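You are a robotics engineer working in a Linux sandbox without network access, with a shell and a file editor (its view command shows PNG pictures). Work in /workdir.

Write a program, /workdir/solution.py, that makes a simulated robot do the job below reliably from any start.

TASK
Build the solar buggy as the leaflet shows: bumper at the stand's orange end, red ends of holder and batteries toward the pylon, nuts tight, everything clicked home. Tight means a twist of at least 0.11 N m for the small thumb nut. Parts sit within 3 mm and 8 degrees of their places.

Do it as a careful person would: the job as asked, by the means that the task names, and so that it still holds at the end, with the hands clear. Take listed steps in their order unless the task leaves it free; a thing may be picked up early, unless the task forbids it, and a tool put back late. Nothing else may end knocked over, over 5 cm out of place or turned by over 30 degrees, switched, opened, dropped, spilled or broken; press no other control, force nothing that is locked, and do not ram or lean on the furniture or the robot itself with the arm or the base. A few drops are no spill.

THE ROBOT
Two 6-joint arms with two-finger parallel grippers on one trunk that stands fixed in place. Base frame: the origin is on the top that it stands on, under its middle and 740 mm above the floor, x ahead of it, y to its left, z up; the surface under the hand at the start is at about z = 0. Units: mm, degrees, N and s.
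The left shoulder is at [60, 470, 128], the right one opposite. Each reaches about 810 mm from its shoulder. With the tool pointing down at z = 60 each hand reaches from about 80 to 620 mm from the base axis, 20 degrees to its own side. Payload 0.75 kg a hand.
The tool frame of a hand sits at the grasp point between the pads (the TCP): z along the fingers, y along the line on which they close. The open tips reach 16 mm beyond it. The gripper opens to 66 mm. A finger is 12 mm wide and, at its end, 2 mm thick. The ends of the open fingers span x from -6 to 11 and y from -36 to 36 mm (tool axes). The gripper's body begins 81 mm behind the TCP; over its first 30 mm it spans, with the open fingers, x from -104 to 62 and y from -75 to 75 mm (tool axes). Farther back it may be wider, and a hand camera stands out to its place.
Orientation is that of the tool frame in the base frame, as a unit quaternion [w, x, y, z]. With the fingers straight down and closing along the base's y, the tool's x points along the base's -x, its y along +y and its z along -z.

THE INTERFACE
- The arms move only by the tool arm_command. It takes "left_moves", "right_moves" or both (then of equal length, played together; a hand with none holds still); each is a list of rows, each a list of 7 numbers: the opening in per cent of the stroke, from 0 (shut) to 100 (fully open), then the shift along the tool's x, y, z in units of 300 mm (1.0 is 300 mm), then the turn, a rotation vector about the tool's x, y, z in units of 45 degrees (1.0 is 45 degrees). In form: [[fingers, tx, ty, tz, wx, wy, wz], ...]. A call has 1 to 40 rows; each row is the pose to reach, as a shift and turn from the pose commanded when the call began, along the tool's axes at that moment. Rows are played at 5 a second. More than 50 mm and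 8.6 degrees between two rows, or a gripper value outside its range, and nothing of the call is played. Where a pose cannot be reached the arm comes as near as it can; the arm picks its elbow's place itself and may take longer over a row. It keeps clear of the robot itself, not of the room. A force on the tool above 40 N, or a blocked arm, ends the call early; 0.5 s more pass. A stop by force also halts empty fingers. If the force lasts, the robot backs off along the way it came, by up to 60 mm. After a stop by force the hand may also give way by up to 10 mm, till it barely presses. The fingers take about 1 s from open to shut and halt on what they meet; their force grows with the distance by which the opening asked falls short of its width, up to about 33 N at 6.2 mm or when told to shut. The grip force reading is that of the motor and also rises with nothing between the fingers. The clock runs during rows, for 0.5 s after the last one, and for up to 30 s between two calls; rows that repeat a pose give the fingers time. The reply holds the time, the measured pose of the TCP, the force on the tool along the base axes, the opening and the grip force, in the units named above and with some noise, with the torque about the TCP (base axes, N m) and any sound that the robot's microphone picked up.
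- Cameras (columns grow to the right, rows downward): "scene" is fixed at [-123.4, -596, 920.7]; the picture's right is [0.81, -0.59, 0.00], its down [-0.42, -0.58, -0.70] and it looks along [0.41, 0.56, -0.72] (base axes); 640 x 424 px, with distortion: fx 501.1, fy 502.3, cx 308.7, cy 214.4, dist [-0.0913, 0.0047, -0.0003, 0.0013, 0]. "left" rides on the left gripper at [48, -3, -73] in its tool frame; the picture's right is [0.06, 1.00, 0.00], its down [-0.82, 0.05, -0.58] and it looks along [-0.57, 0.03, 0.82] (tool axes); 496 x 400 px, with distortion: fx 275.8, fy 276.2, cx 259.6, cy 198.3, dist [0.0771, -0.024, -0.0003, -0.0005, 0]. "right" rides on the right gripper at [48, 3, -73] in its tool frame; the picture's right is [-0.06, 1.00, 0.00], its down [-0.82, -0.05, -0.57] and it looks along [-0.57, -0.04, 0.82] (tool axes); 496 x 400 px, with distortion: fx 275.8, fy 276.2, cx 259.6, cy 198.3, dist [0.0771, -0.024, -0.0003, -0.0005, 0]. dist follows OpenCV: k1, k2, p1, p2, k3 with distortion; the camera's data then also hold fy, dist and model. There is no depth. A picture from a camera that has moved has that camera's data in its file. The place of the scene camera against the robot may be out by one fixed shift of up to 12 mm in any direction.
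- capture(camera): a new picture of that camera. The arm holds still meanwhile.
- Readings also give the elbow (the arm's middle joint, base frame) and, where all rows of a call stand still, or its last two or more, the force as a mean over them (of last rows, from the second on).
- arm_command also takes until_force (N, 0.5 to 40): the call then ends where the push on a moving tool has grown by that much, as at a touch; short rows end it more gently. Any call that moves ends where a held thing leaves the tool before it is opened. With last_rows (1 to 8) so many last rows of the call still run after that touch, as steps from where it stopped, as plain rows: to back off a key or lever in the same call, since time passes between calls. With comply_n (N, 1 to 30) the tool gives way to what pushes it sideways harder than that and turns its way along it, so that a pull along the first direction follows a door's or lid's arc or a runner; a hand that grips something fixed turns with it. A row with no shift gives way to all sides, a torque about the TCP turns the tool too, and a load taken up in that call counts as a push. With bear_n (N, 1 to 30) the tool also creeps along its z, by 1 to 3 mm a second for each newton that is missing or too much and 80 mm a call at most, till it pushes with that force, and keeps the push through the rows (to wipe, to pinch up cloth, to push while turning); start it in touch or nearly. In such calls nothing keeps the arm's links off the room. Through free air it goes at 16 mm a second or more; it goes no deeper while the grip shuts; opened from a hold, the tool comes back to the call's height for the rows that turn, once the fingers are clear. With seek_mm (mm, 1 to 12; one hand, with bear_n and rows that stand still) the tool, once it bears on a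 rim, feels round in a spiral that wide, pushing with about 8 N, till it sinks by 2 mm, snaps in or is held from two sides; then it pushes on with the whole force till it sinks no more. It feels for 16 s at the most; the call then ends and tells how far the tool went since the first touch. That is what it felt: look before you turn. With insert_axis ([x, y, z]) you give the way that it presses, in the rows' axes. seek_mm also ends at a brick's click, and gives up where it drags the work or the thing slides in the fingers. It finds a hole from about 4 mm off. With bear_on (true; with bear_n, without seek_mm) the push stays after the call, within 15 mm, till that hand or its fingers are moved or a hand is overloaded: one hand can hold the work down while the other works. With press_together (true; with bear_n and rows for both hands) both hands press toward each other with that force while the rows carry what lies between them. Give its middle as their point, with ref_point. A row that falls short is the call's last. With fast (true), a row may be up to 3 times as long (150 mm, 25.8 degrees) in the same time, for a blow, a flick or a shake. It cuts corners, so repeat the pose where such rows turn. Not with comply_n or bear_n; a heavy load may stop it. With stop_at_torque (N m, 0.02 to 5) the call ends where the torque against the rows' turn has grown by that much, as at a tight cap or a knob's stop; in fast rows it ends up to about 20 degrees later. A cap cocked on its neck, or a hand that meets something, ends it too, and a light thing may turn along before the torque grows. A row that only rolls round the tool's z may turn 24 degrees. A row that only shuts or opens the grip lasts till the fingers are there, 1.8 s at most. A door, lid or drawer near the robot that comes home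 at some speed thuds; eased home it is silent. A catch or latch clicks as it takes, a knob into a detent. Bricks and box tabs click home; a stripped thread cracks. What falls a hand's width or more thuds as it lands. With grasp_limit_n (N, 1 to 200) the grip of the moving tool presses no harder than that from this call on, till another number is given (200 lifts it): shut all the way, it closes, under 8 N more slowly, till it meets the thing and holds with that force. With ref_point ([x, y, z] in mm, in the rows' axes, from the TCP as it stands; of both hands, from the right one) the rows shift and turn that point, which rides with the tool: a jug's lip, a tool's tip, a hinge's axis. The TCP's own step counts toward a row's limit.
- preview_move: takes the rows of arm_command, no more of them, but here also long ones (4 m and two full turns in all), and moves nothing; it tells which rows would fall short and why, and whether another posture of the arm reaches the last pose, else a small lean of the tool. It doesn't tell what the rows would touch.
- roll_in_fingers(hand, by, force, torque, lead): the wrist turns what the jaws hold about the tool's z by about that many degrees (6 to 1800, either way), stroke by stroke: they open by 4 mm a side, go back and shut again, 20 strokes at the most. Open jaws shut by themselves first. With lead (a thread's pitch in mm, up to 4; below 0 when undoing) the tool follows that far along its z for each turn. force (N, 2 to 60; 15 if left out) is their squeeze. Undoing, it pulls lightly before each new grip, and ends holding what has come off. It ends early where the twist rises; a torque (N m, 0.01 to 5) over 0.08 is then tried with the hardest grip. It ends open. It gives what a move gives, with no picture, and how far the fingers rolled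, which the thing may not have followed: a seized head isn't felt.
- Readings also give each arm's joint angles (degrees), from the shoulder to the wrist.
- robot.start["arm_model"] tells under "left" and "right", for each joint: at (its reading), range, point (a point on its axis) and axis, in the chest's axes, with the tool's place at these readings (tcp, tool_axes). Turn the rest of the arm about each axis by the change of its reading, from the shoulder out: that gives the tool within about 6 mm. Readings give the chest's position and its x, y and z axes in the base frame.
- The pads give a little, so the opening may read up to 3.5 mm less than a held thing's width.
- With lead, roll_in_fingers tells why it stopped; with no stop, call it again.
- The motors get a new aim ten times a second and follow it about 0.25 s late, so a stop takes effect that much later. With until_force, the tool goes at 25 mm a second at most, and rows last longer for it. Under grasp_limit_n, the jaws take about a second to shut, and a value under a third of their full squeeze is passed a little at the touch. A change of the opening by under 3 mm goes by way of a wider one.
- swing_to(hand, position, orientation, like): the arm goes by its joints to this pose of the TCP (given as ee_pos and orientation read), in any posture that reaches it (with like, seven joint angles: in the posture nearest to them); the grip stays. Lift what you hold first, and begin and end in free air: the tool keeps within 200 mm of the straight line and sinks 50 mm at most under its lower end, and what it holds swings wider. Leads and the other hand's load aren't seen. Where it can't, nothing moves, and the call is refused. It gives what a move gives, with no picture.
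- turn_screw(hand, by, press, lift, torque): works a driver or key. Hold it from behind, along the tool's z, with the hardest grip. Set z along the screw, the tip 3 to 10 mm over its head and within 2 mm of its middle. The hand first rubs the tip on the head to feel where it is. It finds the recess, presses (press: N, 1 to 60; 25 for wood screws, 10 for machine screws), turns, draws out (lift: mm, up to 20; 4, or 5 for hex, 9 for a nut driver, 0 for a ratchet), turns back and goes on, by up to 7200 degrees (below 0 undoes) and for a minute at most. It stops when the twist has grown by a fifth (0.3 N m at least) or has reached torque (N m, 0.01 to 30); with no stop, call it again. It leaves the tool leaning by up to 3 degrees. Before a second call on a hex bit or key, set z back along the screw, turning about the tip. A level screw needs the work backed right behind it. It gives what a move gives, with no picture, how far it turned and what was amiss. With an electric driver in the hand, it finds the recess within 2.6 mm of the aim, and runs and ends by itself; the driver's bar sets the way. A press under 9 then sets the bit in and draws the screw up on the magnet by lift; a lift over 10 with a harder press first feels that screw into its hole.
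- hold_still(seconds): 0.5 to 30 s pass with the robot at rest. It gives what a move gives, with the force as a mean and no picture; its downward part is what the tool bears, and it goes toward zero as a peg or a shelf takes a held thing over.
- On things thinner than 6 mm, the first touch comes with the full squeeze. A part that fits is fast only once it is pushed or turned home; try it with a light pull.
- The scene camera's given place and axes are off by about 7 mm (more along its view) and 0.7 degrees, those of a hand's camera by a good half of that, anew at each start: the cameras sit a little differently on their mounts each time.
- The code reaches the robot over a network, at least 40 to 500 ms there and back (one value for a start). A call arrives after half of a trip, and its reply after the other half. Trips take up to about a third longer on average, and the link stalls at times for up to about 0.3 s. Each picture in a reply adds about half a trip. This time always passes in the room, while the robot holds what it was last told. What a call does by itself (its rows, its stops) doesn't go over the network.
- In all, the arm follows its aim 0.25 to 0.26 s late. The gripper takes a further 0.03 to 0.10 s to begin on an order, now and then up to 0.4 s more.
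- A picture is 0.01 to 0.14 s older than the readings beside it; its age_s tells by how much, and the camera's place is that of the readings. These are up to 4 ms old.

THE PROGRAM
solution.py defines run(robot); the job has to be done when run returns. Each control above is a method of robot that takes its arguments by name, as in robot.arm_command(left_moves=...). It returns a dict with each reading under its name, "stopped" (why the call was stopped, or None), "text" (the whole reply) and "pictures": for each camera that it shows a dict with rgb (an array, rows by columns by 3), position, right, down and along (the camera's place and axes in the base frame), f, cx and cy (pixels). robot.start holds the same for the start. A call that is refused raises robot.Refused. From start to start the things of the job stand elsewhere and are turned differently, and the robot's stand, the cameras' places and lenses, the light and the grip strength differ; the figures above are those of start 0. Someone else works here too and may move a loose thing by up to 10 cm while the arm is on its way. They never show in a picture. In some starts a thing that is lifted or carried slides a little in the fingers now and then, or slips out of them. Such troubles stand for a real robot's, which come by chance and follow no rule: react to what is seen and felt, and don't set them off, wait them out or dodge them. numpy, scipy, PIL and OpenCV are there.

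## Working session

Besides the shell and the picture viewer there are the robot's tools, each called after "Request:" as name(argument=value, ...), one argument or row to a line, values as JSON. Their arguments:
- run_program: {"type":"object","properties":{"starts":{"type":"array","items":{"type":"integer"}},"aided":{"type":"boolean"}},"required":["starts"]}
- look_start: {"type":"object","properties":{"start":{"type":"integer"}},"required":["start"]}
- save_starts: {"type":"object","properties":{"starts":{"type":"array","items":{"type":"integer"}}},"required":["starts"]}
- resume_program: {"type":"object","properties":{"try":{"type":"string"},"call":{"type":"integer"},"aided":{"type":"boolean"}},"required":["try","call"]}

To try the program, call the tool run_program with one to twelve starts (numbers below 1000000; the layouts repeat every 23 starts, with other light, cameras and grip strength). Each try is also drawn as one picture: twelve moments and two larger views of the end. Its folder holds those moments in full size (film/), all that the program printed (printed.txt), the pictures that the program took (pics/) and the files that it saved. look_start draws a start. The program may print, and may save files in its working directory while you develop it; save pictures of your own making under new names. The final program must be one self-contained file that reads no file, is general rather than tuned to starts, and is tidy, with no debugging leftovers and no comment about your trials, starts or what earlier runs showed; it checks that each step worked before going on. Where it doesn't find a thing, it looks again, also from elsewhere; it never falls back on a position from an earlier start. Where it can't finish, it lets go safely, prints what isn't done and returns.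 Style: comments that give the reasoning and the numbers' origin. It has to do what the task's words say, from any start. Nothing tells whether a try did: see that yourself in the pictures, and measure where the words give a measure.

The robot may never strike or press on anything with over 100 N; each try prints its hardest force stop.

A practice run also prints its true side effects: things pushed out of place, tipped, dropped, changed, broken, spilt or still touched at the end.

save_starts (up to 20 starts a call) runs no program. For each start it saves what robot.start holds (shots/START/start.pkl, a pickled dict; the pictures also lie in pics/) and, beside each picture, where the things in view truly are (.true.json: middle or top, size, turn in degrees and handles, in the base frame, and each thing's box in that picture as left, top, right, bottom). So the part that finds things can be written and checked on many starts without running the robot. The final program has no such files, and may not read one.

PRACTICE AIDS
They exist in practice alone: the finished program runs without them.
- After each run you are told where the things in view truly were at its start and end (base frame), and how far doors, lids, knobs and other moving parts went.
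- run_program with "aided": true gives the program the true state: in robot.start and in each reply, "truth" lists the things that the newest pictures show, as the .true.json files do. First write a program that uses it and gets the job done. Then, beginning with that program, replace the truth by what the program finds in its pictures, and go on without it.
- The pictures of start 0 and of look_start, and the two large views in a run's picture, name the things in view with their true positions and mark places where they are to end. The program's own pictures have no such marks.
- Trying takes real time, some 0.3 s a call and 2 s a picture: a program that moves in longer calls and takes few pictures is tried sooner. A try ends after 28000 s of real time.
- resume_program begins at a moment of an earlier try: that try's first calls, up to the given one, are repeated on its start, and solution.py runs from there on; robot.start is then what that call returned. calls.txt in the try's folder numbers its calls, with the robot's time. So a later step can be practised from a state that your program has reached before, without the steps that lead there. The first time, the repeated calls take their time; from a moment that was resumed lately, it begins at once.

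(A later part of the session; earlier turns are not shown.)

```bash
cd /workdir; cat src/g_plan.py
```

```text
# ------------------------------------------------------------------ the job
# The leaflet's steps in their order. Seats are poses in the chassis's frame.

class Step:
    """lead_in: how far out of its seat a part is clear of what it goes onto. It goes in along its own -z."""

    def __init__(self, kind, seat, lead_in, clicks=True):
        self.kind, self.seat, self.lead_in, self.clicks = kind, seat, lead_in, clicks
        self.depth = THREAD if kind is NUT else 0.0

    def has_entered(self, short):
        """The soft arm gives 2.5 mm before a rim. Against the propeller's level shaft the buggy gives too."""
        return short < self.lead_in - (5 if self.kind is PROPELLER else 2.5)


THREAD = 4.5  # a nut drops onto its post until it is this far from home
PANEL_SEAT = DECK + 36
CRADLE = DECK + 60.3
STEPS = [
    Step(CHASSIS, np.eye(4), 6, False),
    *(Step(AXLE, shift(x, 0, 10.8 - WHEEL), 12.5, False) for x in (FRONT_AXLE, REAR_AXLE)),
    *(Step(KEEPER, shift(x, 0, BLOCK_TOP), 5.5) for x in (FRONT_AXLE, REAR_AXLE)),
    Step(BUMPER, shift(BUMPER_PEGS, 0, DECK), 9.3),
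    Step(SWITCH, shift(SWITCH_POCKET, 0, DECK), 5.4),
    Step(HOLDER, shift(BAY, 0, DECK), 7.8),
    *(Step(BATTERY, shift(BAY, y, DECK + 2.2), 15.5) for y in (15.2, -15.2)),
    *(Step(SPACER, shift(BAY + x, 0, DECK), POST_TOP - DECK, False) for x in (POST, -POST)),
    Step(PANEL, shift(BAY, 0, PANEL_SEAT), POST_TOP - PANEL_SEAT, False),
    *(Step(NUT, shift(BAY + x, 0, PANEL_SEAT + 3.5), POST_TOP - PANEL_SEAT - 3.5, False) for x in (POST, -POST)),
    Step(PYLON, shift(PYLON_POCKET, 0, DECK), 7.8),
    Step(MOTOR, shift(PYLON_POCKET, 0, CRADLE), 6.7, False),
    Step(CLIP, shift(PYLON_POCKET, 0, CRADLE), 7),
    Step(PROPELLER, shift(PYLON_POCKET - 17.5, 0, CRADLE + 7.5) @ spin("y", -90), 6.5),
]


class Pinch:
    """Two faces to hold a part by: their middle, the heading of the line between them, and their distance."""

    def __init__(self, middle, yaw, width, cost=0.0, frame=np.eye(4), reaches=(9, 6, 4, 2), leans=range(-180, 180, 10)):
        self.frame = frame @ pose(middle) @ spin("z", yaw - 90)
        self.width, self.cost, self.reaches, self.leans = width, cost, reaches, leans


def all_round(middle, width, cost=0.0, **options):
    return [Pinch(middle, yaw, width, cost, **options) for yaw in range(0, 180, 15)]


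PINCHES = {
    CHASSIS: [Pinch((BAY + x, 0, 5), 90, 58, abs(x) / 20, reaches=(4, 3, 2)) for x in (0, -20, 20)]
    + [Pinch((BAY, y, 7.5), 90, 2.6, 6, reaches=(3.5,)) for y in (27.7, -27.7)],
    AXLE: [Pinch((0, 0, WHEEL), 0, 12, 0, AXLE.rolled(a), reaches=(5, 4, 3)) for a in range(0, 180, 15)],
    KEEPER: [Pinch((0, 0, 5), yaw, width, cost, reaches=(4, 3, 2, 1)) for yaw, width, cost in ((0, 24, 0), (90, 56, 3))],
    BUMPER: [Pinch((x, 0, 9), 90, 56, abs(x) / 4) for x in (0, 2, -2)] + [Pinch((0, 0, 8), 0, 14)],
    SWITCH: [Pinch((0, 0, 11), yaw, width, reaches=(4, 2.5, 1)) for yaw, width in ((90, 22), (0, 12))],
    HOLDER: [Pinch((x, 0, 5.5), 90, 15, reaches=(3, 2)) for x in (17.5, -17.5)]
    + [Pinch((x, 0, 4.5), 90, 50, 3, reaches=(3, 2)) for x in (18, -18)]
    + [Pinch((0, y, 9), 0, 59, 3, reaches=(6, 4)) for y in (15, -15)],
    BATTERY: [Pinch((0, 0, 7), 90, 14, 0, BATTERY.rolled(a), reaches=(5, 4, 3)) for a in range(0, 180, 15)]
    + [Pinch((0, 0, 7), 0, 50, 3, reaches=(5, 4))],
    SPACER: all_round((0, 0, 27), 14),
    PANEL: [Pinch((x, 0, 1.7), 90, 56, abs(x) / 10, reaches=(5, 3, 0.7)) for x in (0, -15, 15)],
    NUT: all_round((0, 0, 8), 20.6, reaches=(4, 3)),
    PYLON: [Pinch((0, 0, 62), yaw, width, reaches=(16, 12, 9, 6)) for yaw, width in ((90, 28), (0, 31.6))],
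    MOTOR: [Pinch((0, 0, 7.5), 90, 19.8, reaches=(5, 4, 3))],
    CLIP: [Pinch((0, 0, 13), 90, 27), Pinch((0, 0, 14), 0, 11.8, 2)],
    PROPELLER: [Pinch((0, 0, z), HUB_PINCH + yaw, 21, reaches=(reach,), leans=leans) for yaw in (0, 90)
                for z, reach, leans in ((10, 1.6, (0, 10, -10)), (1.5, 1.5, range(130, 231, 10)))],
}


def fingertips(top, width=0, yaws=range(0, 180, 15)):
    """Ways to set the fingertips on a part's top. When they lean, a corner of their 10 mm comes first."""
    return [Pinch((0, 0, top), yaw, width, reaches=(-0.4 - 5 * math.tan(lean * DEG),), leans={lean, -lean})
            for yaw in yaws for lean in (0, 20, 30, 40)]


# Where a part is pressed home or dragged. The tips straddle the switch's rocker and the spacer's post.
PRESSES = {kind: fingertips(top) for kind, top in (
    (CHASSIS, DECK), (AXLE, WHEEL + 6), (KEEPER, 10), (BUMPER, 14), (HOLDER, 2.2), (BATTERY, 14), (PANEL, 3.7), (NUT, 13.1),
    (PYLON, 60.3), (MOTOR, 15), (CLIP, 18.4), (PROPELLER, 12))}
PRESSES.update({SWITCH: fingertips(14.9, 16, [90]), SPACER: fingertips(36, 9)})


# ------------------------------------------------------------------ planning

PAD_X = 3.6  # the middle of a fingertip along the tool's x
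STOPOVER_COST = 8.0  # a second pick is about as risky as leaning the hand by 40 degrees
HOVER = 55.0  # from this far back the camera sees a part whole and the fingers are clear of it
ROBOT = Thing(Kind("robot", rod("z", (0, 0), (0, 45), 62, "grey") + rod("z", (0, 0), (45, 800), 30, "grey") + mirrored(
    rod("z", (60, 470), (0, 30), 125, "black") + rod("z", (60, 470), (30, 200), 70, "black"), "y"), "black", 360), np.eye(4))


# Rail, camera, the bracket opposite it (two boxes) and wrist, as ranges of the tool's x, y and z.
HAND_BLOCKS = (((-37, 37), (-76, 76), (-106, -80)), ((37, 63), (-14, 14), (-96, -68)), ((-116, -85), (-27, 27), (-125, -95)),
               ((-85, -30), (-27, 27), (-137, -106)), ((-30, 30), (-30, 30), (-240, -106)))


def surface_points(x, y, z, step):
    grid = np.stack(np.meshgrid(*(np.linspace(a, b, 2 + int((b - a) / step)) for a, b in (x, y, z)), indexing="ij"), -1)
    inner = np.zeros(grid.shape[:3], bool)
    inner[1:-1, 1:-1, 1:-1] = True
    return grid[~inner]


@functools.lru_cache(None)
def hand_points(opening):
    """Points on the hand as rows of x, y, z and the extra room that each is given."""
    rows, table = [], np.array(FINGER[::-1], float)
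    for z in [16, 13, 10, 7, 4, 0, -4, -8, -12, -16, -20, -26, -32, -39, -46, -54, -62, -70, -78]:
        x0, x1, thick = (np.interp(z, table[:, 0], table[:, k]) for k in (1, 2, 3))
        ring = surface_points((x0, x1), (opening / 2, opening / 2 + thick), (z, z), 3.5 if z > -21 else 7)
        rows += [np.c_[np.unique(ring, axis=0) * [1, side, 1], np.full(len(ring) // 2, np.interp(z, (-60, 0), (3, 0)))]
                 for side in (-1, 1)]
    for block in HAND_BLOCKS:
        points = surface_points(*block, 14)
        rows.append(np.c_[points, np.full(len(points), 5)])
    return np.concatenate(rows)


class Room:
    """Tells how near points come to the things and the clutter on the table."""

    def __init__(self, things, layers):
        self.things, self.layers, self._openings = things, layers, {}

    @staticmethod
    def layered(heights):
        """For each 6 mm of height: how far it is to the nearest clutter that rises above it."""
        return np.array([(np.minimum(cv2.distanceTransform(np.uint8(heights <= z), cv2.DIST_L2, 5), 99) - 0.5) * GRID
                         for z in range(0, 102, 6)])

    def distances(self, points, enough):
        """Each point's distance from the nearest obstacle, up to enough."""
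        cells = ((points - [GRID_X[0, 0] - GRID / 2, GRID_Y[0, 0] - GRID / 2, 0]) / [GRID, GRID, 6]).astype(int)
        i, j, k = np.clip(cells, 0, np.array(self.layers.shape)[[1, 2, 0]] - 1).T
        least = np.minimum(self.layers[k, i, j], enough)
        low, high, farthest = points.min(0), points.max(0), np.max(enough)
        for thing in self.things:
            centre = thing.centre()
            if np.linalg.norm(centre - np.clip(centre, low, high)) < thing.solid.radius + farthest:
                local = apply(inverse(thing.pose), points)
                near = np.maximum(local - thing.solid.high, thing.solid.low - local).max(1) < least
                if near.any():
                    least[near] = np.minimum(least[near], thing.solid.distance(local[near]))
        return least

    def hand_clearance(self, tool, opening, enough):
        hand = hand_points(round(opening))
        points, extra = apply(tool, hand[:, :3]), hand[:, 3]
        if (points[:, 2] - extra).min() < 0.9:
            return -9.0
        return (self.distances(points, extra + enough) - extra).min()

    def widest_opening(self, tool, width):
        """The opening that leaves the fingers most room between the part and its neighbours, and that room."""
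        key = width, (np.r_[tool[:3, 3] * 3, tool[:3, 1:3].ravel() * 100].round() + 0).tobytes()
        if key not in self._openings:
            best, clear = (-9.0, width), self.hand_clearance(tool, width, 4)
            for play in sorted({min(play, (STROKE - width) / 2) for play in (1.9, 2.8, 4, 6)}) if clear > 0 else ():
                clear = min(clear, self.hand_clearance(tool, width + 2 * play, 4))
                if clear < best[0]:
                    break
                best = min(clear, play - 0.5), width + 2 * play
            self._openings[key] = best[::-1]
        return self._openings[key]


class Grasp:
    """A pose of the tool in the part's frame."""

    def __init__(self, kind, pinch, t, cost):
        self.kind, self.pinch, self.width, self.pose, self.cost = kind, pinch, pinch.width, t, cost

    def fits(self):
        """Whether the hand is clear of the part itself."""
        hand, solid = hand_points(round(self.width + 3)), self.kind.solid
        points = apply(self.pose, hand[:, :3])
        near = np.maximum(points - solid.high, solid.low - points).max(1) < 10
        return not near.any() or (solid.distance(points[near]) - hand[near, 3]).min() > 0.3


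@functools.lru_cache(None)
def grasps(kind, pressing=False):
    """All ways to put the fingers on the part's pinches, or on the place to press it."""
    # A nut has to sit on the axis that the hand rolls about.
    x = 0 if kind is NUT and not pressing else -PAD_X
    return [Grasp(kind, pinch, pinch.frame @ spin("y", lean) @ DOWN @ spin("z", flip) @ shift(x, 0, reach - 16),
                  pinch.cost + 0.4 * (pinch.reaches[0] - reach))
            for pinch in (PRESSES if pressing else PINCHES)[kind]
            for lean in pinch.leans for flip in (0, 180) for reach in pinch.reaches]


def lean_cost(tools, out=UP, most=66):
    lean = np.degrees(np.arccos(np.clip(-tools[..., :3, 2] @ out, -1, 1)))
    return np.where(lean < most, (lean / 15) ** 2, np.inf)


@functools.lru_cache(None)
def leans(kind, rest):
    """What each grasp's lean costs on a part that lies so; inf where the table or the part itself is in the way."""
    costs = lean_cost(rest.pose @ [grasp.pose for grasp in grasps(kind)])
    for k in np.flatnonzero(np.isfinite(costs)):
        grasp = grasps(kind)[k]
        hand = hand_points(round(grasp.width + 4))
        if (apply(rest.pose @ grasp.pose, hand[:, :3])[:, 2] - hand[:, 3]).min() < 0.9 or not grasp.fits:
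            costs[k] = np.inf
    return costs


def awkwardness(arm, tools, widths, *lean_limits):
    """A cost for each tool pose from its lean and the joints' limits; inf where it's out of the question."""
    cost = lean_cost(tools, *lean_limits)
    tips = (tools[..., 2, 3] + 16 * tools[..., 2, 2] + PAD_X * tools[..., 2, 0] - 5 * np.abs(tools[..., 2, 0])
            - (widths / 2 + 4) * np.abs(tools[..., 2, 1]))
    cost[tips < 0.9] = np.inf
    chosen = np.isfinite(cost)
    margin = np.minimum(*(arm.margin(arm.roughly(tools[chosen] @ shift(z=-back))) for back in (0, HOVER)))
    cost[chosen] += np.where(margin > 0, 12 / (np.abs(margin) + 4), np.inf)
    return cost


# An arm with its hand round a part at a pose, the opening to use there, and a cost.
Stance = collections.namedtuple("Stance", "arm grasp part opening cost", defaults=(None, None, 0))
# From one stance to another. goal: "seat", "drag" or the rest that the part is laid in.
Move = collections.namedtuple("Move", "cost start end goal")


def cheapest_move(moves):
    return min(filter(None, moves), key=lambda move: move.cost, default=None)


def stance(arm, grasp, t, room, way_out=45 * UP):
    """Checks a grasp on a part at t, which comes or goes by the shift way_out. None where it won't do."""
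    tool = t @ grasp.pose
    cost = awkwardness(arm, tool[None], grasp.width, unit(way_out))[0]
    if np.isinf(cost) or arm.margin(arm.roughly(pose(way_out) @ tool)) < 0 or not grasp.fits:
        return None
    opening, clear = room.widest_opening(tool, grasp.width)
    if clear < 0.5 or any(room.hand_clearance(other, opening, 1) < 0.5 for other in (tool @ shift(z=-HOVER), pose(way_out) @ tool)):
        return None
    return Stance(arm, grasp, t, opening, cost + 6 / (clear + 0.5) - 1.3)


class Planner:
    """Chooses arm and grasp for a step, with a stop on the table where no one grasp serves both ends."""

    def __init__(self, arms, step, frame, room, pressing=False):
        self.arms, self.step, self.kind, self.frame, self.room = arms, step, step.kind, frame, room
        low, high = self.kind.solid.low, self.kind.solid.high
        self.outline = surface_points(*zip(low, high), 12)
        self.outline = self.outline[self.kind.solid.distance(self.outline) < 4]
        if pressing:
            rolls = [np.eye(4)]
        elif self.kind is PROPELLER:  # it may sit on its shaft at any angle
            rolls = [spin("z", a) for a in range(0, 90, 15)]
        else:
            rolls = [self.kind.rolled(a) for a in range(0, 360, 15)] if self.kind.axis else [np.eye(4)]
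        self.seats = np.array([frame @ step.seat @ twin @ roll for twin in self.kind.twins for roll in rolls])
        self.out = (frame @ step.seat)[:3, 2]
        self.grasps = grasps(self.kind, pressing)
        self.poses, self.widths, self.costs = (np.array([getattr(grasp, name) for grasp in self.grasps])
                                               for name in ("pose", "width", "cost"))
        self.seat_costs = self.bounds(self.seats[:, None], self.out, 3 if self.kind is NUT else 25 if pressing else 56)
        self._ends = {}
        loose = Room([thing for thing in room.things if thing.kind in PARTS], Room.layered(0 * GRID_X))
        way_in = np.vstack([apply(self.seats[0], self.outline) + high * self.out for high in np.arange(0, step.lead_in + 30, 8)])
        self.is_blocked = not pressing and loose.distances(way_in, 5.0).min() < 3

    def bounds(self, t, *lean_limits):
        """The least that each arm's grasps can cost on a part at t."""
        return np.array([awkwardness(arm, t @ self.poses, self.widths, *lean_limits) for arm in self.arms])

    def end(self, a, k):
        """The best stance for seating the part with arm a and grasp k."""
        if (a, k) not in self._ends:
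            best = None
            for seat in np.argsort(self.seat_costs[a, :, k], kind="stable")[:8]:
                if self.seat_costs[a, seat, k] < (best.cost - 0.2 if best else np.inf):
                    option = stance(self.arms[a], self.grasps[k], self.seats[seat], self.room, self.out * (self.step.lead_in + 25))
                    best = option if option and (not best or option.cost < best.cost) else best
            self._ends[a, k] = best
        return self._ends[a, k]

    def cheapest(self, bounds, check, count=1, tries=300):
        """Checks arms and grasps in the order of their bounds; gives the best (cost, ...) that check returns."""
        found = []
        for index in np.argsort(bounds, axis=None, kind="stable"):
            a, k = np.unravel_index(index, bounds.shape)
            if not tries or bounds[a, k] >= (found[count - 1][0] - 0.3 if len(found) >= count else np.inf):
                break
            if self.grasps[k].fits:
                tries, result = tries - 1, check(a, k)
                found = sorted(found + [result], key=lambda entry: entry[0]) if result else found
        return found[:count]

    def ending(self):
        """The best stance at the seat, or None."""
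        def check(a, k):
            return self.end(a, k) and (self.costs[k] + self.end(a, k).cost, self.end(a, k))
        return next((end for _, end in self.cheapest(self.costs + self.seat_costs.min(1), check)), None)

    def starts(self, t, further=0.0, count=1):
        """The best (cost, stance, grasp's number) to take a part at t, where each grasp costs something further on."""
        further = self.costs + further

        def check(a, k):
            start = stance(self.arms[a], self.grasps[k], t, self.room)
            return start and (further[k] + start.cost, start, k)
        return self.cheapest(further + self.bounds(t), check, count)

    def direct(self, t):
        """The move from t right into the seat, or None."""
        def check(a, k):
            end = self.end(a, k)
            start = end and stance(self.arms[a], self.grasps[k], t, self.room)
            return start and Move(self.costs[k] + start.cost + 2 * end.cost, start, end, "seat")
        return next(iter(self.cheapest(self.costs + self.bounds(t) + 2 * self.seat_costs.min(1), check)), None)

    def has_room(self, t, mm):
        return self.room.distances(apply(t, self.outline), mm + 1.0).min() > mm

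    def free_spots(self):
        """Places on the table with room for the part, and a cost that is lower where there is more."""
        spots = np.array([(x, y, 0) for x in range(110, 500, 20) for y in range(-360, 361, 20)], float)
        room = np.min([self.room.distances(spots + [0, 0, z], 200.0) for z in (3, 14, 35)], 0)
        # The hands need the room round the stand.
        room = np.minimum(room, STAND.solid.distance(apply(inverse(self.frame), spots)) - 30)
        spare = room - np.linalg.norm((self.kind.solid.high - self.kind.solid.low)[:2]) / 2 * (0.4 if self.kind is CHASSIS else 1)
        return spots[spare > 10], 60 / np.minimum(spare[spare > 10], 50)

    def stopover(self, t, rest, held=None):
        """The move that leaves the part lying in rest, well placed to go on; or None.

        held: the stance of a hand that already has the part."""
        lying = leans(self.kind, rest)
        legs = [[(0, held, 0)] if held else [(cost, start, lying[k]) for cost, start, k in self.starts(t, lying, 10)]]
        if legs[0] and rest is self.kind.rests[0]:
            def last(a, k):
                end = self.end(a, k)
                return end and (self.costs[k] + 2 * end.cost + lying[k], end, lying[k])
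            legs.append(self.cheapest(self.costs + 2 * self.seat_costs.min(1) + lying, last, 10))
        elif legs[0] and rest.stable:
            righting = self.costs + lying + np.min([leans(self.kind, other) for other in self.kind.rests if other.tilt < rest.tilt - 40], 0)
            legs.append(self.cheapest(np.array([righting] * 2), lambda a, k: (righting[k], Stance(self.arms[a], self.grasps[k]), lying[k]), 20))
        if not all(legs):
            return None
        spots, crowding = self.free_spots()
        places = np.array([pose(spot) for spot in spots]).reshape(-1, 1, 4, 4) @ [spin("z", yaw) @ rest.pose for yaw in range(0, 360, 30)]
        costs = [np.array([cost - lean + awkwardness(leg.arm, places @ leg.grasp.pose, leg.grasp.width) for cost, leg, lean in options])
                 for options in legs]
        bounds = sum(cost.min(0) for cost in costs) + crowding[:, None]
        for index in np.argsort(bounds, axis=None, kind="stable")[:300]:
            i, j = np.unravel_index(index, bounds.shape)
            if np.isfinite(bounds[i, j]) and self.has_room(places[i, j], 7):
                chosen = [options[cost[:, i, j].argmin()][1] for options, cost in zip(legs, costs)]
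                there = [stance(leg.arm, leg.grasp, places[i, j], self.room) for leg in chosen]
                if all(there):
                    return Move(bounds[i, j] + STOPOVER_COST, chosen[0], there[0], rest)
        return None

    def onward(self, t):
        """The best next move for a part at t, or None. One that lies upside down may take two goes to right."""
        if self.is_blocked:
            return None
        moves, tilt = [self.direct(t)], angle_between(t[:3, 2], UP)
        if not moves[0] or moves[0].cost > 2 * STOPOVER_COST:
            moves.append(self.stopover(t, self.kind.rests[0]))
        for gain in (135, 45, -20):  # with no gain, it is only turned so that an arm can lean the right way
            if not any(moves) and tilt > 45:
                moves = [self.stopover(t, rest) for rest in self.kind.rests[1:] if 0 <= tilt - rest.tilt - gain < 90
                         and angle_between(rest.pose[2, :3], t[2, :3]) < 135 and (gain > 0 or rest.stable)]
        return cheapest_move(moves)

    def drag(self, t):
        """A move that slides the part along the table to where it can be gripped, or None."""
        tips, moves = Planner(self.arms, self.step, self.frame, self.room, pressing=True), []
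        touches = [entry[1] for entry in tips.starts(t, count=8)]
        for yaw, length in itertools.product(range(0, 360, 30), (50, 90)) if touches else ():
            way = [pose(spin("z", yaw)[:3, 0] * length * share) @ t for share in (0.25, 0.5, 0.75, 1)]
            if all(self.has_room(place, 1) for place in way):
                grips = self.starts(way[-1], leans(self.kind, self.kind.rests[0]))
                for start in touches if grips else ():
                    stances = [stance(start.arm, start.grasp, place, self.room) for place in way]
                    if all(stances):
                        moves.append(Move(grips[0][0] + start.cost + stances[-1].cost + length / 40, start, stances[-1], "drag"))
                        break
        return cheapest_move(moves)
```

```bash
cd /workdir; cat src/h_table.py
```

```text
# ----------------------------------------------------------------- the table

# Hand poses for a look at the whole table: x, y to the arm's own side, z, heading and tilt.
SURVEY = ((260, 400, 240, 0, 5), (130, 210, 250, 0, 5), (270, 200, 250, 0, 5), (400, 230, 250, 0, 5),
          (490, 330, 240, 0, -8), (420, 380, 240, 70, 0), (420, 300, 230, -80, 5), (380, 150, 210, -90, 5),
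          (230, 170, 230, -90, 5), (300, 90, 190, -150, 0), (200, 330, 220, -100, 10))
PARK = (250, 400, 240, 0, 0)
CARRY_HEIGHT = 20.0  # of a carried part's underside
LIKELY = 0.3  # the likeness from which a candidate is taken to be the part


class Lost(Exception):
    """The job can't go on."""


def hand_pose(arm, x, y, z, yaw, tilt):
    return on_table(x, arm.side * y, arm.side * yaw, z) @ spin("y", tilt) @ DOWN


class Table:
    """Knows where everything is, and takes the hands about between the things."""

    def __init__(self, robot):
        self.robot = robot
        self.arms = [Arm(robot, name) for name in ("left", "right")]
        self.stand = self.buggy = None
        self.leaflets, self.loose, self.layers = [], [], Room.layered(0 * GRID_X)
        self.busy = None

    def things(self, *without):
        return [thing for thing in [self.stand, self.buggy] + self.leaflets + self.loose if thing and thing not in without]

    def room(self, *without):
        return Room(self.things(*without) + [ROBOT], self.layers)

    def picture(self, arm):
        return self.robot.capture(camera=arm.name)["pictures"][arm.name]

    def look(self, arm, gap=0.0):
        return Shot(arm, arm.q, max(arm.gap, gap), self.picture(arm))

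    def survey(self):
        """Looks at the whole table, calibrates cameras and arms on what it sees, and charts the parts."""
        for arm in self.arms:
            arm.take(self.robot.hold_still(seconds=0.5))
            arm.glide(arm.solve(hand_pose(arm, *PARK)))
        for offset in (0, 25, -25):  # each further round of looks is taken from elsewhere
            shots = []
            for arm in self.arms:
                taken = []
                for view in SURVEY:
                    arm.glide(arm.solve(shift(y=offset) @ hand_pose(arm, *view)))
                    taken.append((arm.q, self.picture(arm)))
                arm.glide(arm.solve(hand_pose(arm, *PARK)))
                arm.gains, arm.mount, _ = calibrate_camera([picture for _, picture in taken], arm.mount, arm.gap)
                shots += [Shot(arm, q, arm.gap, picture) for q, picture in taken]
            self.stand, chassis = (find_landmark(shots, kind) for kind in (STAND, CHASSIS))
            if self.stand and chassis:
                return self.chart(shots, chassis)
        raise Lost("the stand or the chassis is nowhere to be seen")

    def chart(self, shots, chassis):
        self.loose = [chassis]
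        adjust(self.arms, shots, 6)
        resight(shots, self.things(), self.things(), 3)
        adjust(self.arms, shots)
        self.leaflets = find_leaflets(shots)
        for kind in PARTS[1:]:
            for _ in range(kind.count):
                for likeness, thing in find(shots, kind, self.things())[:1]:
                    if likeness > LIKELY:
                        self.loose.append(thing)
                        resight(shots, [thing], self.things(), 4)
                        adjust(self.arms, shots, 3)
        resight(shots, [self.stand] + self.loose, self.things(), 2)
        adjust(self.arms, shots)
        self.leaflets = find_leaflets(shots)
        self.heights = clutter(shots, self.things())
        for thing in self.loose:
            inner, outer, around = (widened(relief([thing]), mm) > 0 for mm in (9, 15, 30))
            note("ring", thing.kind.name, (self.heights[outer & ~inner] > 0).mean()) if (self.heights[outer & ~inner] > 0).mean() > 0.15 else 0  # dev
            if thing.kind is PANEL:
                self.heights = np.maximum(self.heights, relief([Thing(PANEL_REST, thing.pose)]))
            elif (self.heights[outer & ~inner] > 0).mean() > 0.4:  # with clutter all round it, a part lies on something flat
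                thing.pose, thing.rest, self.heights[around] = shift(z=3) @ thing.pose, None, 0
                refine(clear_views(shots, thing, self.things(), 6), thing, self.things())
        self.layers = Room.layered(self.heights)

    def use(self, arm):
        """One arm works at a time; the other waits at its own side."""
        if self.busy not in (None, arm):
            self.travel(self.busy, hand_pose(self.busy, *PARK))
        self.busy = arm

    def shortfall(self, arm, way, load, room):
        """By how much a way through joint positions comes closer to anything than room mm, or than its ends do nearby."""
        hand, things = hand_points(round(arm.opening))[::3], self.room()
        points, extra = np.vstack([hand[:, :3], load]), np.r_[hand[:, 3], np.zeros(len(load))]
        tools = [arm.tool(q) for a, b in zip([arm.q] + way, way)  # the joints' lever arms give a check every 20 mm or less
                 for q in np.linspace(a, b, 2 + int(np.abs(b - a) @ [450, 450, 400, 200, 250, 100] / 20))[1:]]
        tools, clear = np.array([arm.tool()] + tools), []
        for tool in tools:
            there = apply(tool, points)
            clear.append((np.minimum(things.distances(there, extra + room), there[:, 2]) - extra).min())
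        ends = [clear[k] - 1 + 0.25 * np.linalg.norm(tools[:, :3, 3] - tools[k, :3, 3], axis=1) for k in (0, -1)]
        return (np.minimum(np.minimum(*ends), room - 0.1) - clear).max()

    def travel(self, arm, target, load=np.zeros((0, 3))):
        """Takes the hand, with a load given as points in the tool frame, to the target by a clear way."""
        goal = arm.solve(target)
        if arm.margin(goal) < -3:
            raise Trouble("a pose is beyond the %s arm's reach" % arm.name)
        raised, high = np.array([0, -6, 0, 0, 0, 0]) * DEG, arm.solve(hand_pose(arm, 270, 230, 250, 0, 0))
        best = np.inf, None
        for via, (up, down) in itertools.product((0, 1), ((0, 0), (1, 1), (2, 2), (4, 1), (1, 4), (4, 4))):
            middle = [np.r_[high[:5], (arm.q[5] + goal[5]) / 2]] * via
            way = [arm.q + up * raised] * (up > 0) + middle + [goal + down * raised] * (down > 0) + [goal]
            best = min(best, (self.shortfall(arm, way, load, 20), way), key=lambda pair: pair[0])
            if best[0] <= 0:
                break
        note("travel", len(best[1]), best[0])  # dev
        if best[0] > 12:
            raise Trouble("there is no clear way for the %s arm" % arm.name)
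        for q in best[1]:
            arm.glide(q, rest=2 if q is goal else 0)

    def carry(self, arm, target, load, catches):
        """Like travel, but as low as the things allow, so that a part that slips can't fall far.

        catches: pairs of a seat on the load (tool frame) and a loose part's place. Passing over it, the seat could snap the part up."""
        goal, ways = arm.solve(target), []
        ground = np.maximum(widened(np.maximum(relief(self.things()), self.heights), 12) + 12, CARRY_HEIGHT)
        points, shares = np.vstack([hand_points(round(arm.opening))[::3, :3], load]), np.linspace(0, 1, 25)
        for bow in (0, 35, -35, 70, -70, 120, -120) if goal is not None else ():
            tools = np.array([arm.tool(q) for q in np.linspace(arm.q, goal, len(shares))])
            here, there = tools[[0, -1], :3, 3]
            tools[:, :3, 3] = here + np.outer(shares, there - here) + np.outer(np.sin(math.pi * shares), bow * unit(np.cross(UP, there - here)))
            hand = points @ tools[:, :3, :3].transpose(0, 2, 1) + tools[:, None, :3, 3]
            least = tools[:, 2, 3] + (height_at(ground, hand) - hand[..., 2]).max(1)
            least[[0, -1]] = np.maximum(least[[0, -1]], [here[2], there[2]])
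            run = np.r_[0, np.cumsum(np.linalg.norm(np.diff(tools[:, :2, 3], axis=0), axis=1))]
            tools[:, 2, 3] = (least - np.abs(run - run[:, None])).max(1)  # it climbs and sinks at 45 degrees
            if arm.margin(arm.roughly(tools)).min() > -2:
                snags = any(np.linalg.norm((tools[:, :2] @ [*seat, 1]) - place[:2], axis=1).min() < 18 for seat, place in catches)
                ways.append(((tools[:, 2, 3] - least.min() + 15).mean() * (run[-1] + 100) * (10 if snags else 1), tools))
        for _, tools in sorted(ways, key=lambda pair: pair[0])[:3]:
            way = [arm.solve(tool) for tool in tools] + [goal]
            if min(map(arm.margin, way)) > -3 and np.abs(np.diff(way, axis=0)).max() < 1 and self.shortfall(arm, way, load, 8) <= 0:
                note("carry", tools[::4, 2, 3].round(), path=tools[:, :3, 3])  # dev
                return arm.follow(way, 28)
        self.travel(arm, target, load)

    def look_around(self, point, distance):
        """Four pictures of a place from well different sides."""
        room, options = self.room(), {arm: [] for arm in self.arms}
        for arm, yaw, tilt in itertools.product(self.arms, range(0, 360, 30), (-25, -10, 5, 20, 35)):
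            axes = (spin("z", yaw) @ DOWN @ spin("y", -tilt))[:3, :3]
            ray = axes @ (-0.31, 0, 0.95)  # through the upper half of the picture, which the fingers leave free
            tool = pose(point - distance * ray - axes @ arm.mount[:3, 3], axes)
            if ray[2] < -0.75 and arm.margin(arm.roughly(tool)) > 4 and room.hand_clearance(tool, STROKE, 25) > 20:
                options[arm].append((tool, ray))
        arm = max(self.arms, key=lambda a: len(options[a]))
        chosen = sorted(options[arm], key=lambda option: option[1][2])[:1]
        while len(chosen) < min(4, len(options[arm])):
            chosen.append(max(options[arm], key=lambda option: min(angle_between(option[1], ray) for _, ray in chosen)))
        return self.tour(arm, sorted((tool for tool, _ in chosen), key=lambda tool: arm.roughly(tool)[5]))

    def tour(self, arm, tools):
        self.use(arm)
        arm.opening, shots = STROKE, []
        for tool in tools:
            self.travel(arm, tool)
            shots.append(self.look(arm))
        return shots

    def search(self, kind, near):
        """Finds a part that isn't where it was: round the place near, else on the whole table."""
        known, shots = self.things() + [ROBOT], [] if near is None else self.look_around(np.r_[near[:2], 10], 270)
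        likeness, thing = locate(shots, kind, known, self.heights, near)
        if likeness < 0.45:
            for arm in self.arms:
                shots += self.tour(arm, [hand_pose(arm, *view) for view in SURVEY])
            likeness, thing = locate(shots, kind, known, self.heights)
        if thing:
            shots += self.look_around(thing.centre(), 165 + kind.solid.radius / 2)
            likeness, thing = locate(shots, kind, known, self.heights, thing.centre())
        note("search", kind.name, likeness, thing and (thing.centre().round(), round(angle_between(thing.pose[:3, 2], UP)), bool(thing.rest)), found=thing and thing.pose, name=kind.name, shots=[(s.arm.name, s.q, s.n) for s in shots], known=dump(self))  # dev
        if likeness < LIKELY:
            raise Lost("the %s is nowhere to be seen" % kind.name)
        self.loose.append(thing)
```

```bash
cd /workdir; head -c 29000 src/i_build.py
```

```text
# ------------------------------------------------------------------ building

BARE_STAND = Kind("stand", moved(STAND.pieces, shift(z=-STAND_TOP)), "wood orange", 360, raised=STAND_TOP)
PADS = shift(PAD_X, 0, 12)  # where the fingers touch a part
PITCH = 0.8  # of the posts' M5 thread
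CLICK_FORCE = 14.0  # N: the catches take 6 to 14
TWIST = 0.16  # N m: the 0.11 asked for, with room for the error of the torque reading
CATCHES = {CHASSIS: (KEEPER, BUMPER, SWITCH, HOLDER, PYLON), HOLDER: (BATTERY,), PYLON: (CLIP,)}  # what clicks onto what
STROKE_END = 140.0  # the wrist rolls from minus this to plus this, well within its range


def press_direction(out):
    """A level push on the propeller's shaft would tip the buggy, so it is aimed down toward the bumper."""
    return unit(out + 0.3 * UP)


class Load:
    """A part in the fingers: its pose in the tool frame, and that pose's covariance."""

    def __init__(self, arm, grasp, t):
        self.arm, self.grasp, self.kind, self.pose = arm, grasp, grasp.kind, t
        self.outline = surface_points(*zip(self.kind.solid.low, self.kind.solid.high), 15)
        self.covariance = self.spread([0.8, 0.5, 0.8], [0.7, 1.5, 0.7])
        self.mask = self.edges = None

    def points(self):
        return apply(self.pose, self.outline)

    def thing(self, shot):
        return Thing(self.kind, shot.tool() @ self.pose)

    def spread(self, mm, degrees):
        """Covariance from standard deviations at the pads, along the tool's axes."""
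        pinched = carry_twist(inverse(PADS) @ self.pose)
        return pinched @ spread(mm, degrees) @ pinched.T

    def is_held(self):
        return self.grasp.width - 5 < self.arm.gap < self.grasp.width + 3

    def check(self):
        if not self.is_held():
            raise Trouble("the %s has left the fingers" % self.kind.name)

    def has_slid(self, view):
        """The camera rides on the hand, so a part that sits firm keeps its edges on the same rows."""
        self.check()
        edges = view.level_edges()
        match = {rows: np.corrcoef(self.edges, np.roll(edges, -rows, 0)[self.mask])[0, 1] for rows in range(-12, 13)}
        return match[0] < max(0.2, 0.5 * max(match.values()))

    def measure(self, shot, others, plain=False):
        """Sees how the part sits in the fingers. plain: only the table is behind it, so all its edges can be trusted."""
        self.check()
        if self.mask is not None and not self.has_slid(shot.view):
            return note("steady", shot=shot, held=self.pose)  # dev
            return
        to_camera, scene = inverse(self.arm.mount), shot.scene(others)
        # A part slides mostly along the fingers, or swings between the pads. The fewer its edges, the more likely a chance fit.
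        tries = [(0, self.covariance, 3, 0.05)] * (self.mask is None)
        tries += [(0, self.covariance + self.spread([1.2, 0.3, 3], [0.7, 3, 0.7]), 14, 0.025)]
        tries += [(swing, self.spread([3, 0.5, 3], [1.5, 8, 1.5]), 14, 0) for swing in (0, -14, 14, -28, 28)]
        fits = []
        for swing, covariance, reach, favour in tries:
            if favour or plain and abs(swing) < 20 or max(entry[1].quality for entry in fits) < 0.5:
                guess = to_camera @ PADS @ spin("y", swing) @ inverse(PADS) @ self.pose
                found = fit(shot.view, self.kind.solid, guess, covariance, reach, scene)
                most_runs = max([found.runs] + [entry[1].runs for entry in fits[:1]])
                fits.append((found.quality * min(1, 2 * found.runs / (most_runs + 1)) + favour * (1 + 40 / (found.runs + 5)), found, covariance))
        _, found, covariance = max(fits, key=lambda entry: entry[0])
        seen = self.arm.mount @ found.pose
        change = twist_between(PADS, seen @ inverse(self.pose) @ PADS)  # dev
        note("in hand" if self.mask is None else "SLID", np.array([f[1].quality for f in fits]), found.runs, change[:3], change[3:] / DEG, shot=shot, held=seen)  # dev
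        self.pose, self.covariance = seen, np.linalg.inv(np.linalg.inv(covariance) + found.information / 2)
        self.mask = shot.covered([self.thing(shot)]) & (cv2.erode(shot.view.free, np.ones((9, 1))) > 0)
        self.edges = shot.view.level_edges()[self.mask]


class Builder(Table):
    def __init__(self, robot):
        super().__init__(robot)
        self.built, self.load, self.last_seen = [], None, None

    def frame(self):
        return self.buggy.pose if self.buggy else self.stand.pose @ shift(z=STAND_TOP)

    def planner(self, step, *without, pressing=False):
        return Planner(self.arms, step, self.frame(), self.room(*without), pressing)

    def plan(self, step):
        """The next move, and the thing that it is made with: a part for this step, or one that is in its way."""
        def best(things, moves):
            move = cheapest_move(moves)
            return move and (things[moves.index(move)], move)
        parts = [thing for thing in self.loose if thing.kind is step.kind]
        found = best(parts, [self.planner(step, thing).onward(thing.pose) for thing in parts])
        places = [apply(self.frame() @ step.seat, step.kind.solid.middle), parts[0].centre()]
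        for other in sorted(self.loose, key=lambda thing: np.linalg.norm(places - thing.centre(), axis=1).min())[:5]:
            if not found and other not in parts and self.planner(step, parts[0], other).onward(parts[0].pose):
                own_step = next(later for later in STEPS if later.kind is other.kind)
                found = best([other], [self.planner(own_step, other).stopover(other.pose, other.kind.rests[0])])
        found = found or best(parts, [self.planner(step, thing).drag(thing.pose) for thing in parts])
        if not found and not parts[0].rest:  # fresh pictures may show it to lie otherwise
            self.take_up(parts[0])
            raise Trouble("the %s can't be gripped as it seems to lie" % step.kind.name)
        if not found:
            raise Lost("there is no way to bring the %s to its place" % step.kind.name)
        note("plan", found[0].kind.name, found[1].start.arm.name, getattr(found[1].goal, "tilt", found[1].goal), found[1].cost, found[0].pose[:2, 3], found[1].end.part[:2, 3], found[1].start.opening, found[1].end.opening, np.degrees(np.arccos(-np.array([(s.part @ s.grasp.pose)[2, 2] for s in found[1][1:3]]))).round(), found[1].start.grasp.pose[:3, 3])  # dev
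        return found

    def take_up(self, thing):
        """From here on the part counts as missing until it is built in or laid down."""
        self.loose.remove(thing)
        self.last_seen = thing.centre()

    def confirm(self, shot, thing):
        """Checks a part that is about to be touched; gives its pose as this arm sees it."""
        found = shot.sight(thing, self.things(), 2, 3)
        seen = shot.camera() @ found.pose
        note("hover", found.quality, found.likeness, found.runs, (seen - thing.pose)[:3, 3], shot=shot, thing=thing.pose)  # dev
        if found.quality < (0.53 if thing.rest else 0.45):
            raise Trouble("the %s isn't where it was" % thing.kind.name)
        thing.pose = laid_down(thing, seen).pose
        return pose(seen[:3, 3], thing.pose[:3, :3])

    def reach_for(self, thing, start):
        """Brings the hand to just before a part. Gives the part's pose as this arm sees it."""
        arm, hold = start.arm, start.grasp.pose
        self.use(arm)
        arm.opening = start.opening
        self.travel(arm, start.part @ hold @ shift(z=-HOVER))
        self.take_up(thing)
        arm.line(self.confirm(self.look(arm), thing) @ hold @ shift(z=-22), 10)
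        part = self.confirm(self.look(arm), thing)
        arm.settle(part @ hold @ shift(z=-16), (part @ hold)[:3, 2], within=0.6)
        return part

    def drag(self, thing, start, end):
        """Slides a part along the table under the fingertips. It may turn on the way, so it is looked for afterward."""
        arm, way = start.arm, pose(end.part[:3, 3] - start.part[:3, 3])
        touch = shift(z=-1) @ self.reach_for(thing, start) @ start.grasp.pose
        arm.opening = start.grasp.width
        arm.line(touch, 3, touching=True)
        bend = arm.bend(-5 * UP)
        arm.play([q + bend for q in [arm.q] * 3 + arm.straight(arm.q, way @ touch, 5)], touching=True)
        note("dragged", arm.tool()[:3, 3] - (way @ touch)[:3, 3], arm.force)  # dev
        self.last_seen = apply(way, thing.centre())
        self.let_go(arm.opening)

    def pick(self, thing, start):
        arm, grasp = start.arm, start.grasp
        part = self.reach_for(thing, start)
        target = part @ grasp.pose
        arm.line(target, 4)
        # Only 2 mm of the propeller's hub rise above its blades, and 3.5 of a panel above the table: the tips rest on these.
        if thing.kind is PROPELLER and thing.pose[2, 2] > 0 or thing.centre()[2] < 3:
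            arm.line(target @ shift(z=2), 2, touching=True)
        note("at grasp", twist_between(target, arm.tool())[:3])  # dev
        arm.grip(0, grasp_limit_n=200)
        held = inverse(arm.tool()) @ part
        note("shut", arm.gap, grasp.width, twist_between(target, arm.tool())[:3])  # dev
        self.load = Load(arm, grasp, shift(y=-apply(held, grasp.pinch.frame[:3, 3])[1]) @ held)
        if not self.load.is_held():
            raise Trouble("the fingers missed the %s" % thing.kind.name)
        arm.line(shift(z=CARRY_HEIGHT + 5) @ arm.tool(), 10)
        self.load.measure(self.look(arm, grasp.width), self.things(), plain=True)

    def bring(self, t):
        """Carries the held part to a pose."""
        load = self.load
        own = next(step for step in STEPS if step.kind is load.kind)
        catches = [((load.pose @ inverse(own.seat) @ step.seat)[:3, 3], thing.pose[:3, 3])
                   for step in STEPS for thing in self.loose if thing.kind is step.kind in CATCHES.get(load.kind, ())]
        self.carry(load.arm, t @ inverse(load.pose), load.points(), catches)

    def put_down(self, end, rest):
        load, arm = self.load, self.load.arm
        self.bring(shift(z=CARRY_HEIGHT + 2) @ end.part)
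        load.measure(self.look(arm, load.grasp.width), self.things(), plain=True)
        target = end.part @ inverse(load.pose)
        arm.line(shift(z=5) @ target, 8)
        arm.line(shift(z=-1) @ target, 2, touching=True)
        note("put down", twist_between(target, arm.tool())[:3])  # dev
        thing = laid_down(Thing(load.kind, end.part, rest), arm.tool() @ load.pose)
        self.last_seen = thing.centre()
        if rest.stable:
            self.loose.append(thing)
        self.let_go(end.opening)

    def let_go(self, opening):
        arm, self.load = self.busy, None
        arm.relax()
        was = arm.tool()
        arm.grip(opening)
        note("opened", twist_between(was, arm.tool())[:3], arm.gap)  # dev
        arm.line(was @ shift(z=-HOVER), 10)

    def frame_in(self, shot, *extra, before=None):
        """The chassis's pose as this arm sees it, or, before it is on the stand, the place for it.

        before: what this arm saw a moment ago, in case it is now hidden."""
        base = self.buggy or Thing(BARE_STAND, self.frame())
        others = [*extra] + self.things(None if self.buggy else self.stand)
        found = shot.sight(base, others, 1.5, 0.7)
        if found.quality < 0.5:
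            found = max(found, shot.sight(base, others, 4, 2), key=lambda f: f.quality)
        frame = shot.camera() @ found.pose
        change = twist_between(base.pose, frame)  # dev
        note("base", found.quality, found.runs, change[:3], change[3:] / DEG, shot=shot, frame=frame)  # dev
        if before is not None and (found.runs < 60 or found.quality < 0.42):
            return before
        if found.quality < 0.42:
            raise Trouble("the %s can't be made out" % base.kind.name)
        return frame

    def step_aside(self):
        """Moves a wide part 50 mm to the side, where it doesn't hide what it goes onto."""
        arm, across = self.load.arm, -50 * np.sign(self.frame()[0, 1]) * self.frame()[:3, 1]
        for up, side in itertools.product((0, 25, 50), (1, -1)):
            goal = arm.solve(pose(side * across + up * UP) @ arm.tool(), arm.q)
            if arm.margin(goal) > 0 and self.shortfall(arm, [goal], self.load.points(), 8) <= 0:
                return arm.glide(goal)

    def line_up(self, step, seat, out):
        """Brings the part to just before its seat's mouth, on pictures of both the part and what it goes onto.

        Gives the tool's pose for a seated part, or None if it slid."""
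        load, arm = self.load, self.load.arm
        above, is_wide = arm.q, step.kind in (CHASSIS, PANEL)
        if is_wide:
            self.step_aside()
        shot = self.look(arm, load.grasp.width)
        load.measure(shot, self.things())
        frame = self.frame_in(shot, load.thing(shot))
        if is_wide:
            arm.glide(above)
        for _ in range(3):
            arm.settle(pose((step.lead_in + 4) * out) @ frame @ seat @ inverse(load.pose), -out)
            shot = self.look(arm, load.grasp.width)
            if load.has_slid(shot.view):
                return note("slid near the seat", shot=shot, held=load.pose)  # dev
                return None
            if step.kind is not CHASSIS:
                frame = self.frame_in(shot, load.thing(shot), before=frame)
            target = frame @ seat @ inverse(load.pose)
            off = arm.tool()[:3, 3] - target[:3, 3]
            note("off", off, twist_between(target, arm.tool())[3:] / DEG, shot=shot, held=load.pose)  # dev
            if np.linalg.norm(np.cross(off, out)) < 0.7 and np.linalg.norm(twist_between(target, arm.tool())[3:]) < 2 * DEG:
                break
        return target

    def insert(self, step, target, out):
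        """Pushes the held part toward its seat, and gives how far from it the hand has stopped (0 at a click)."""
        arm = self.load.arm
        arm.sounds = ""

        def short():
            return 0.0 if "snap" in arm.sounds else (arm.tool()[:3, 3] - target[:3, 3]) @ out
        arm.line(pose(max(step.lead_in - 6, -1.0) * out) @ target, 2, touching=True)
        note("in", arm.tool()[:3, 3] - target[:3, 3], arm.force, arm.gap, arm.sounds)  # dev
        if not step.has_entered(short()):
            if np.linalg.norm(np.cross(arm.tool()[:3, 3] - target[:3, 3], out)) > 1.8:  # it has skidded on the rim
                arm.settle(pose((short() + 3) * out) @ target, -out)
            arm.seek(14, -out, 3)
            note("sought", arm.tool()[:3, 3] - target[:3, 3], arm.force, arm.gap, arm.sounds)  # dev
        if step.has_entered(short()) and short() > step.depth + 1:
            arm.line(pose((step.depth - 1 - short()) * out) @ arm.tool(), 3, touching=True)
            note("moved", arm.tool()[:3, 3] - target[:3, 3], arm.force, arm.sounds)  # dev
        if step.has_entered(short()) and step.clicks and "snap" not in arm.sounds:
            arm.push(-CLICK_FORCE * press_direction(out))
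            note("pressed", arm.tool()[:3, 3] - target[:3, 3], arm.force, arm.gap, arm.sounds)  # dev
        return short()

    def screw_down(self, seat, end):
        """Runs a nut down its thread stroke by stroke, and tightens it."""
        arm, hold, left = end.arm, end.grasp.pose, THREAD
        self.load = None
        arm.relax()
        for _ in range(16):
            arm.grip(end.opening)
            arm.line(shift(z=7) @ arm.tool())  # the hand sags as it rolls, and a fingertip could catch on the panel's edge
            arm.relax()
            arm.roll(-STROKE_END, 23)
            shot = self.look(arm)
            nut = shift(z=max(left, 0)) @ seat
            post = self.frame_in(shot, Thing(NUT, self.frame() @ nut))
            own = shot.sight(Thing(NUT, post @ nut), self.things(), 1.5, 1)  # dev
            note("nut", left, own.quality, (inverse(post @ seat) @ shot.camera() @ own.pose)[:3, 3], arm.tool()[:3, 3] - (post @ seat @ hold)[:3, 3], [(t["centre"], t["yaw"]) for t in SPY.truth if "nut" in t["name"] and t["centre"][2] > 50])  # dev
            post = NUT.nearest_twin(post @ seat, arm.tool() @ inverse(hold))
            arm.settle(shift(z=2) @ post @ hold, within=0.5)
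            arm.relax()
            # With a light grip the fingers slip before a fast stroke can strain the thread.
            arm.grip(0, grasp_limit_n=10)
            stopped = arm.roll(STROKE_END, 15, stop_at_torque=0.07)
            left -= PITCH * (arm.wrist() + STROKE_END) / 360
            note("stroke", stopped, arm.wrist(), arm.gap, arm.tool()[:3, 3] - (post @ hold)[:3, 3])  # dev
            if stopped and arm.wrist() < STROKE_END - 40:
                arm.grip(0, grasp_limit_n=200)
                before = arm.wrist()
                tight = arm.roll(min(before + 100, STROKE_END), 2.6, stop_at_torque=TWIST)
                note("tighten", tight, arm.wrist() - before, arm.force)  # dev
                if tight:
                    return
        raise Lost("a nut turns without getting tight")

    def seat(self, step, end):
        """Takes the held part into its seat's mouth and lets go. Tells whether it is home."""
        load, arm = self.load, self.load.arm
        seat, out = inverse(self.frame()) @ end.part, (self.frame() @ step.seat)[:3, 2]
        ready = pose((step.lead_in + 25) * out) @ end.part
        self.bring(ready)
        for _ in range(4):
            target = self.line_up(step, seat, out)
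            short = np.inf if target is None else self.insert(step, target, out)
            if step.has_entered(short):
                break
            arm.line(ready @ inverse(load.pose), 5)
        else:
            raise Trouble("the %s won't go into its place" % step.kind.name)
        if step.kind is NUT:
            self.screw_down(seat, end)
        # A part that has entered is never pulled back: its catch might hold and lift the whole buggy.
        self.let_go(end.opening)
        if step.kind is NUT or "snap" in arm.sounds or not step.clicks and short < 1.3:
            return self.add(step, seat, arm)
        self.loose.append(Thing(step.kind, pose(max(short, 0) * out) @ end.part, None))
        return False

    def in_mouth(self, step, thing):
        """The seat (in the chassis's frame) whose mouth the part stands in, or None."""
        seat = step.kind.nearest_twin(self.frame() @ step.seat, thing.pose)
        if step.kind is PROPELLER:
            seat = seat @ spin("z", heading(inverse(seat) @ thing.pose))
        out, off = (self.frame() @ step.seat)[:3, 2], thing.centre() - apply(seat, thing.solid.middle)
        if (np.linalg.norm(np.cross(off, out)) < 3.5 and -3 < off @ out < step.lead_in
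                and np.linalg.norm(twist_between(seat, thing.pose)[3:]) < 14 * DEG):
            return inverse(self.frame()) @ seat

    def finish(self, step, thing, seat):
        """Brings a part home that stands in its seat's mouth, with the fingertips. Tells whether it is home."""
        end, out = self.planner(step, thing, pressing=step.kind is not NUT).ending(), (self.frame() @ step.seat)[:3, 2]
        if not end:
            raise Trouble("there is no room to press the %s" % step.kind.name)
        arm, hold = end.arm, inverse(self.frame()) @ end.part @ end.grasp.pose
        self.use(arm)
        arm.opening = end.opening
        high = (thing.centre() - apply(self.frame() @ seat, thing.solid.middle)) @ out
        self.travel(arm, pose((high + 35) * out) @ self.frame() @ hold)
        self.take_up(thing)
        shot = self.look(arm)
        self.confirm(shot, thing)
        target, arm.sounds = self.frame_in(shot, thing) @ hold, ""
        if step.kind is NUT:
            arm.line(pose(THREAD * out) @ target, 6)
            self.screw_down(seat, end)
            self.let_go(end.opening)
            return self.add(step, seat, arm)
        arm.opening = end.grasp.width
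        arm.settle(pose((high + 6) * out) @ target, -out)
        arm.line(pose(-1.5 * out) @ target, 2, touching=True)
        for force in (CLICK_FORCE, 2 * CLICK_FORCE) if step.clicks else (7,):
            if "snap" not in arm.sounds:
                arm.push(-force * press_direction(out))
                note("tips", force, arm.tool()[:3, 3] - target[:3, 3], arm.force, arm.sounds)  # dev
        short = (arm.tool()[:3, 3] - target[:3, 3]) @ out
        arm.relax()
        arm.line(pose(40 * out) @ target, 8)
        arm.grip(STROKE / 2)
        if "snap" in arm.sounds or short < 1.5:
            return self.add(step, seat, arm)
        self.loose.append(Thing(step.kind, pose(short * out) @ self.frame() @ seat, None))
        return False

    def add(self, step, seat, arm=None):
        """Takes a part for built in, and sees where the buggy has come to stand."""
        self.built.append((step, seat))
        pieces = [piece for done, t in self.built for piece in moved(done.kind.pieces, t)]
        self.buggy = Thing(Kind("buggy", pieces, "teal", 360, raised=STAND_TOP), self.frame())
        if arm:
            self.buggy.pose = laid_down(self.buggy, self.frame_in(self.look(arm))).pose
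        return True

    def recover(self):
        """After a trouble: backs off, and lays a part that is still held on the table."""
        arm, load = self.busy, self.load
        if not arm:
            return
        if load:
            self.last_seen = apply(arm.tool() @ load.pose, load.kind.solid.middle)
        if load and not load.is_held():
            self.load, load = None, None
        back = shift(z=15) @ arm.tool() if load else arm.tool() @ shift(z=-40)
        if arm.margin(arm.solve(back, arm.q)) > -3:
            arm.line(back, 10)
        if load:
            planner = self.planner(next(step for step in STEPS if step.kind is load.kind))
            held = Stance(arm, Grasp(load.kind, load.grasp.pinch, inverse(load.pose), 0))
            # Where the fingertips stand out below the part, it is let go a little above the table.
            rests = load.kind.rests[:1] + [Rest(shift(z=high), 0) for high in (4, 10)] + load.kind.rests[1:]
            move = next(filter(None, (planner.stopover(None, rest, held) for rest in rests)), None)
            if not move:
                raise Lost("there is no place to lay the %s down" % load.kind.name)
            self.put_down(move.end, move.goal)

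    def missing(self):
        """The kinds of the parts still to be built in whose places aren't known."""
        needed = collections.Counter(step.kind for step in STEPS[len(self.built):])
        return list((needed - collections.Counter(thing.kind for thing in self.loose)).elements())

    def advance(self, step, may_press):
        """One move toward a step's end. Tells whether it was a press on a part in its seat's mouth."""
        for kind in self.missing():
            self.search(kind, self.last_seen)
        for thing in self.loose:
            seat = self.in_mouth(step, thing) if thing.kind is step.kind and may_press else None
            if seat is not None:
                self.finish(step, thing, seat)
                return True
        thing, move = self.plan(step)
        if move.goal == "drag":
            self.drag(thing, move.start, move.end)
        else:
            self.pick(thing, move.start)
            self.seat(step, move.end) if move.goal == "seat" else self.put_down(move.end, move.goal)
        return False

    def perform(self, step):
        """Does one step of the leaflet, with fresh attempts where something goes wrong."""
        done, presses, troubled = len(self.built) + 1, 0, False
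        for _ in range(12):
            try:
                if troubled:
                    self.recover()
                presses, troubled = presses + 1 if self.advance(step, presses < 2) else 0, False
            except Trouble as trouble:
                print("%s; trying again" % trouble)
                note("TROUBLE", trouble, self.busy.tool()[:3, 3])  # dev
                troubled = True
            if len(self.built) == done:
                return
        raise Lost("the %s couldn't be fitted" % step.kind.name)

    def lower_and_let_go(self):
        """The last resort for a held part: straight down onto whatever is under it."""
        arm, ground = self.busy, widened(np.maximum(relief(self.things()), self.heights), 6)
        points = apply(arm.tool(), np.vstack([hand_points(round(arm.gap))[:, :3], self.load.points()]))
        arm.line(shift(z=min(0, 2 - (points[:, 2] - height_at(ground, points)).min())) @ arm.tool(), 8)
        self.let_go(self.load.grasp.width + 10)

    def withdraw(self):
        """Lays down what is still held, and takes the working hand back to its side."""
        for action in (self.recover, self.lower_and_let_go):
            with contextlib.suppress(Trouble, Lost):
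                if self.load:
                    action()
        with contextlib.suppress(Trouble):
            self.use(None)
```

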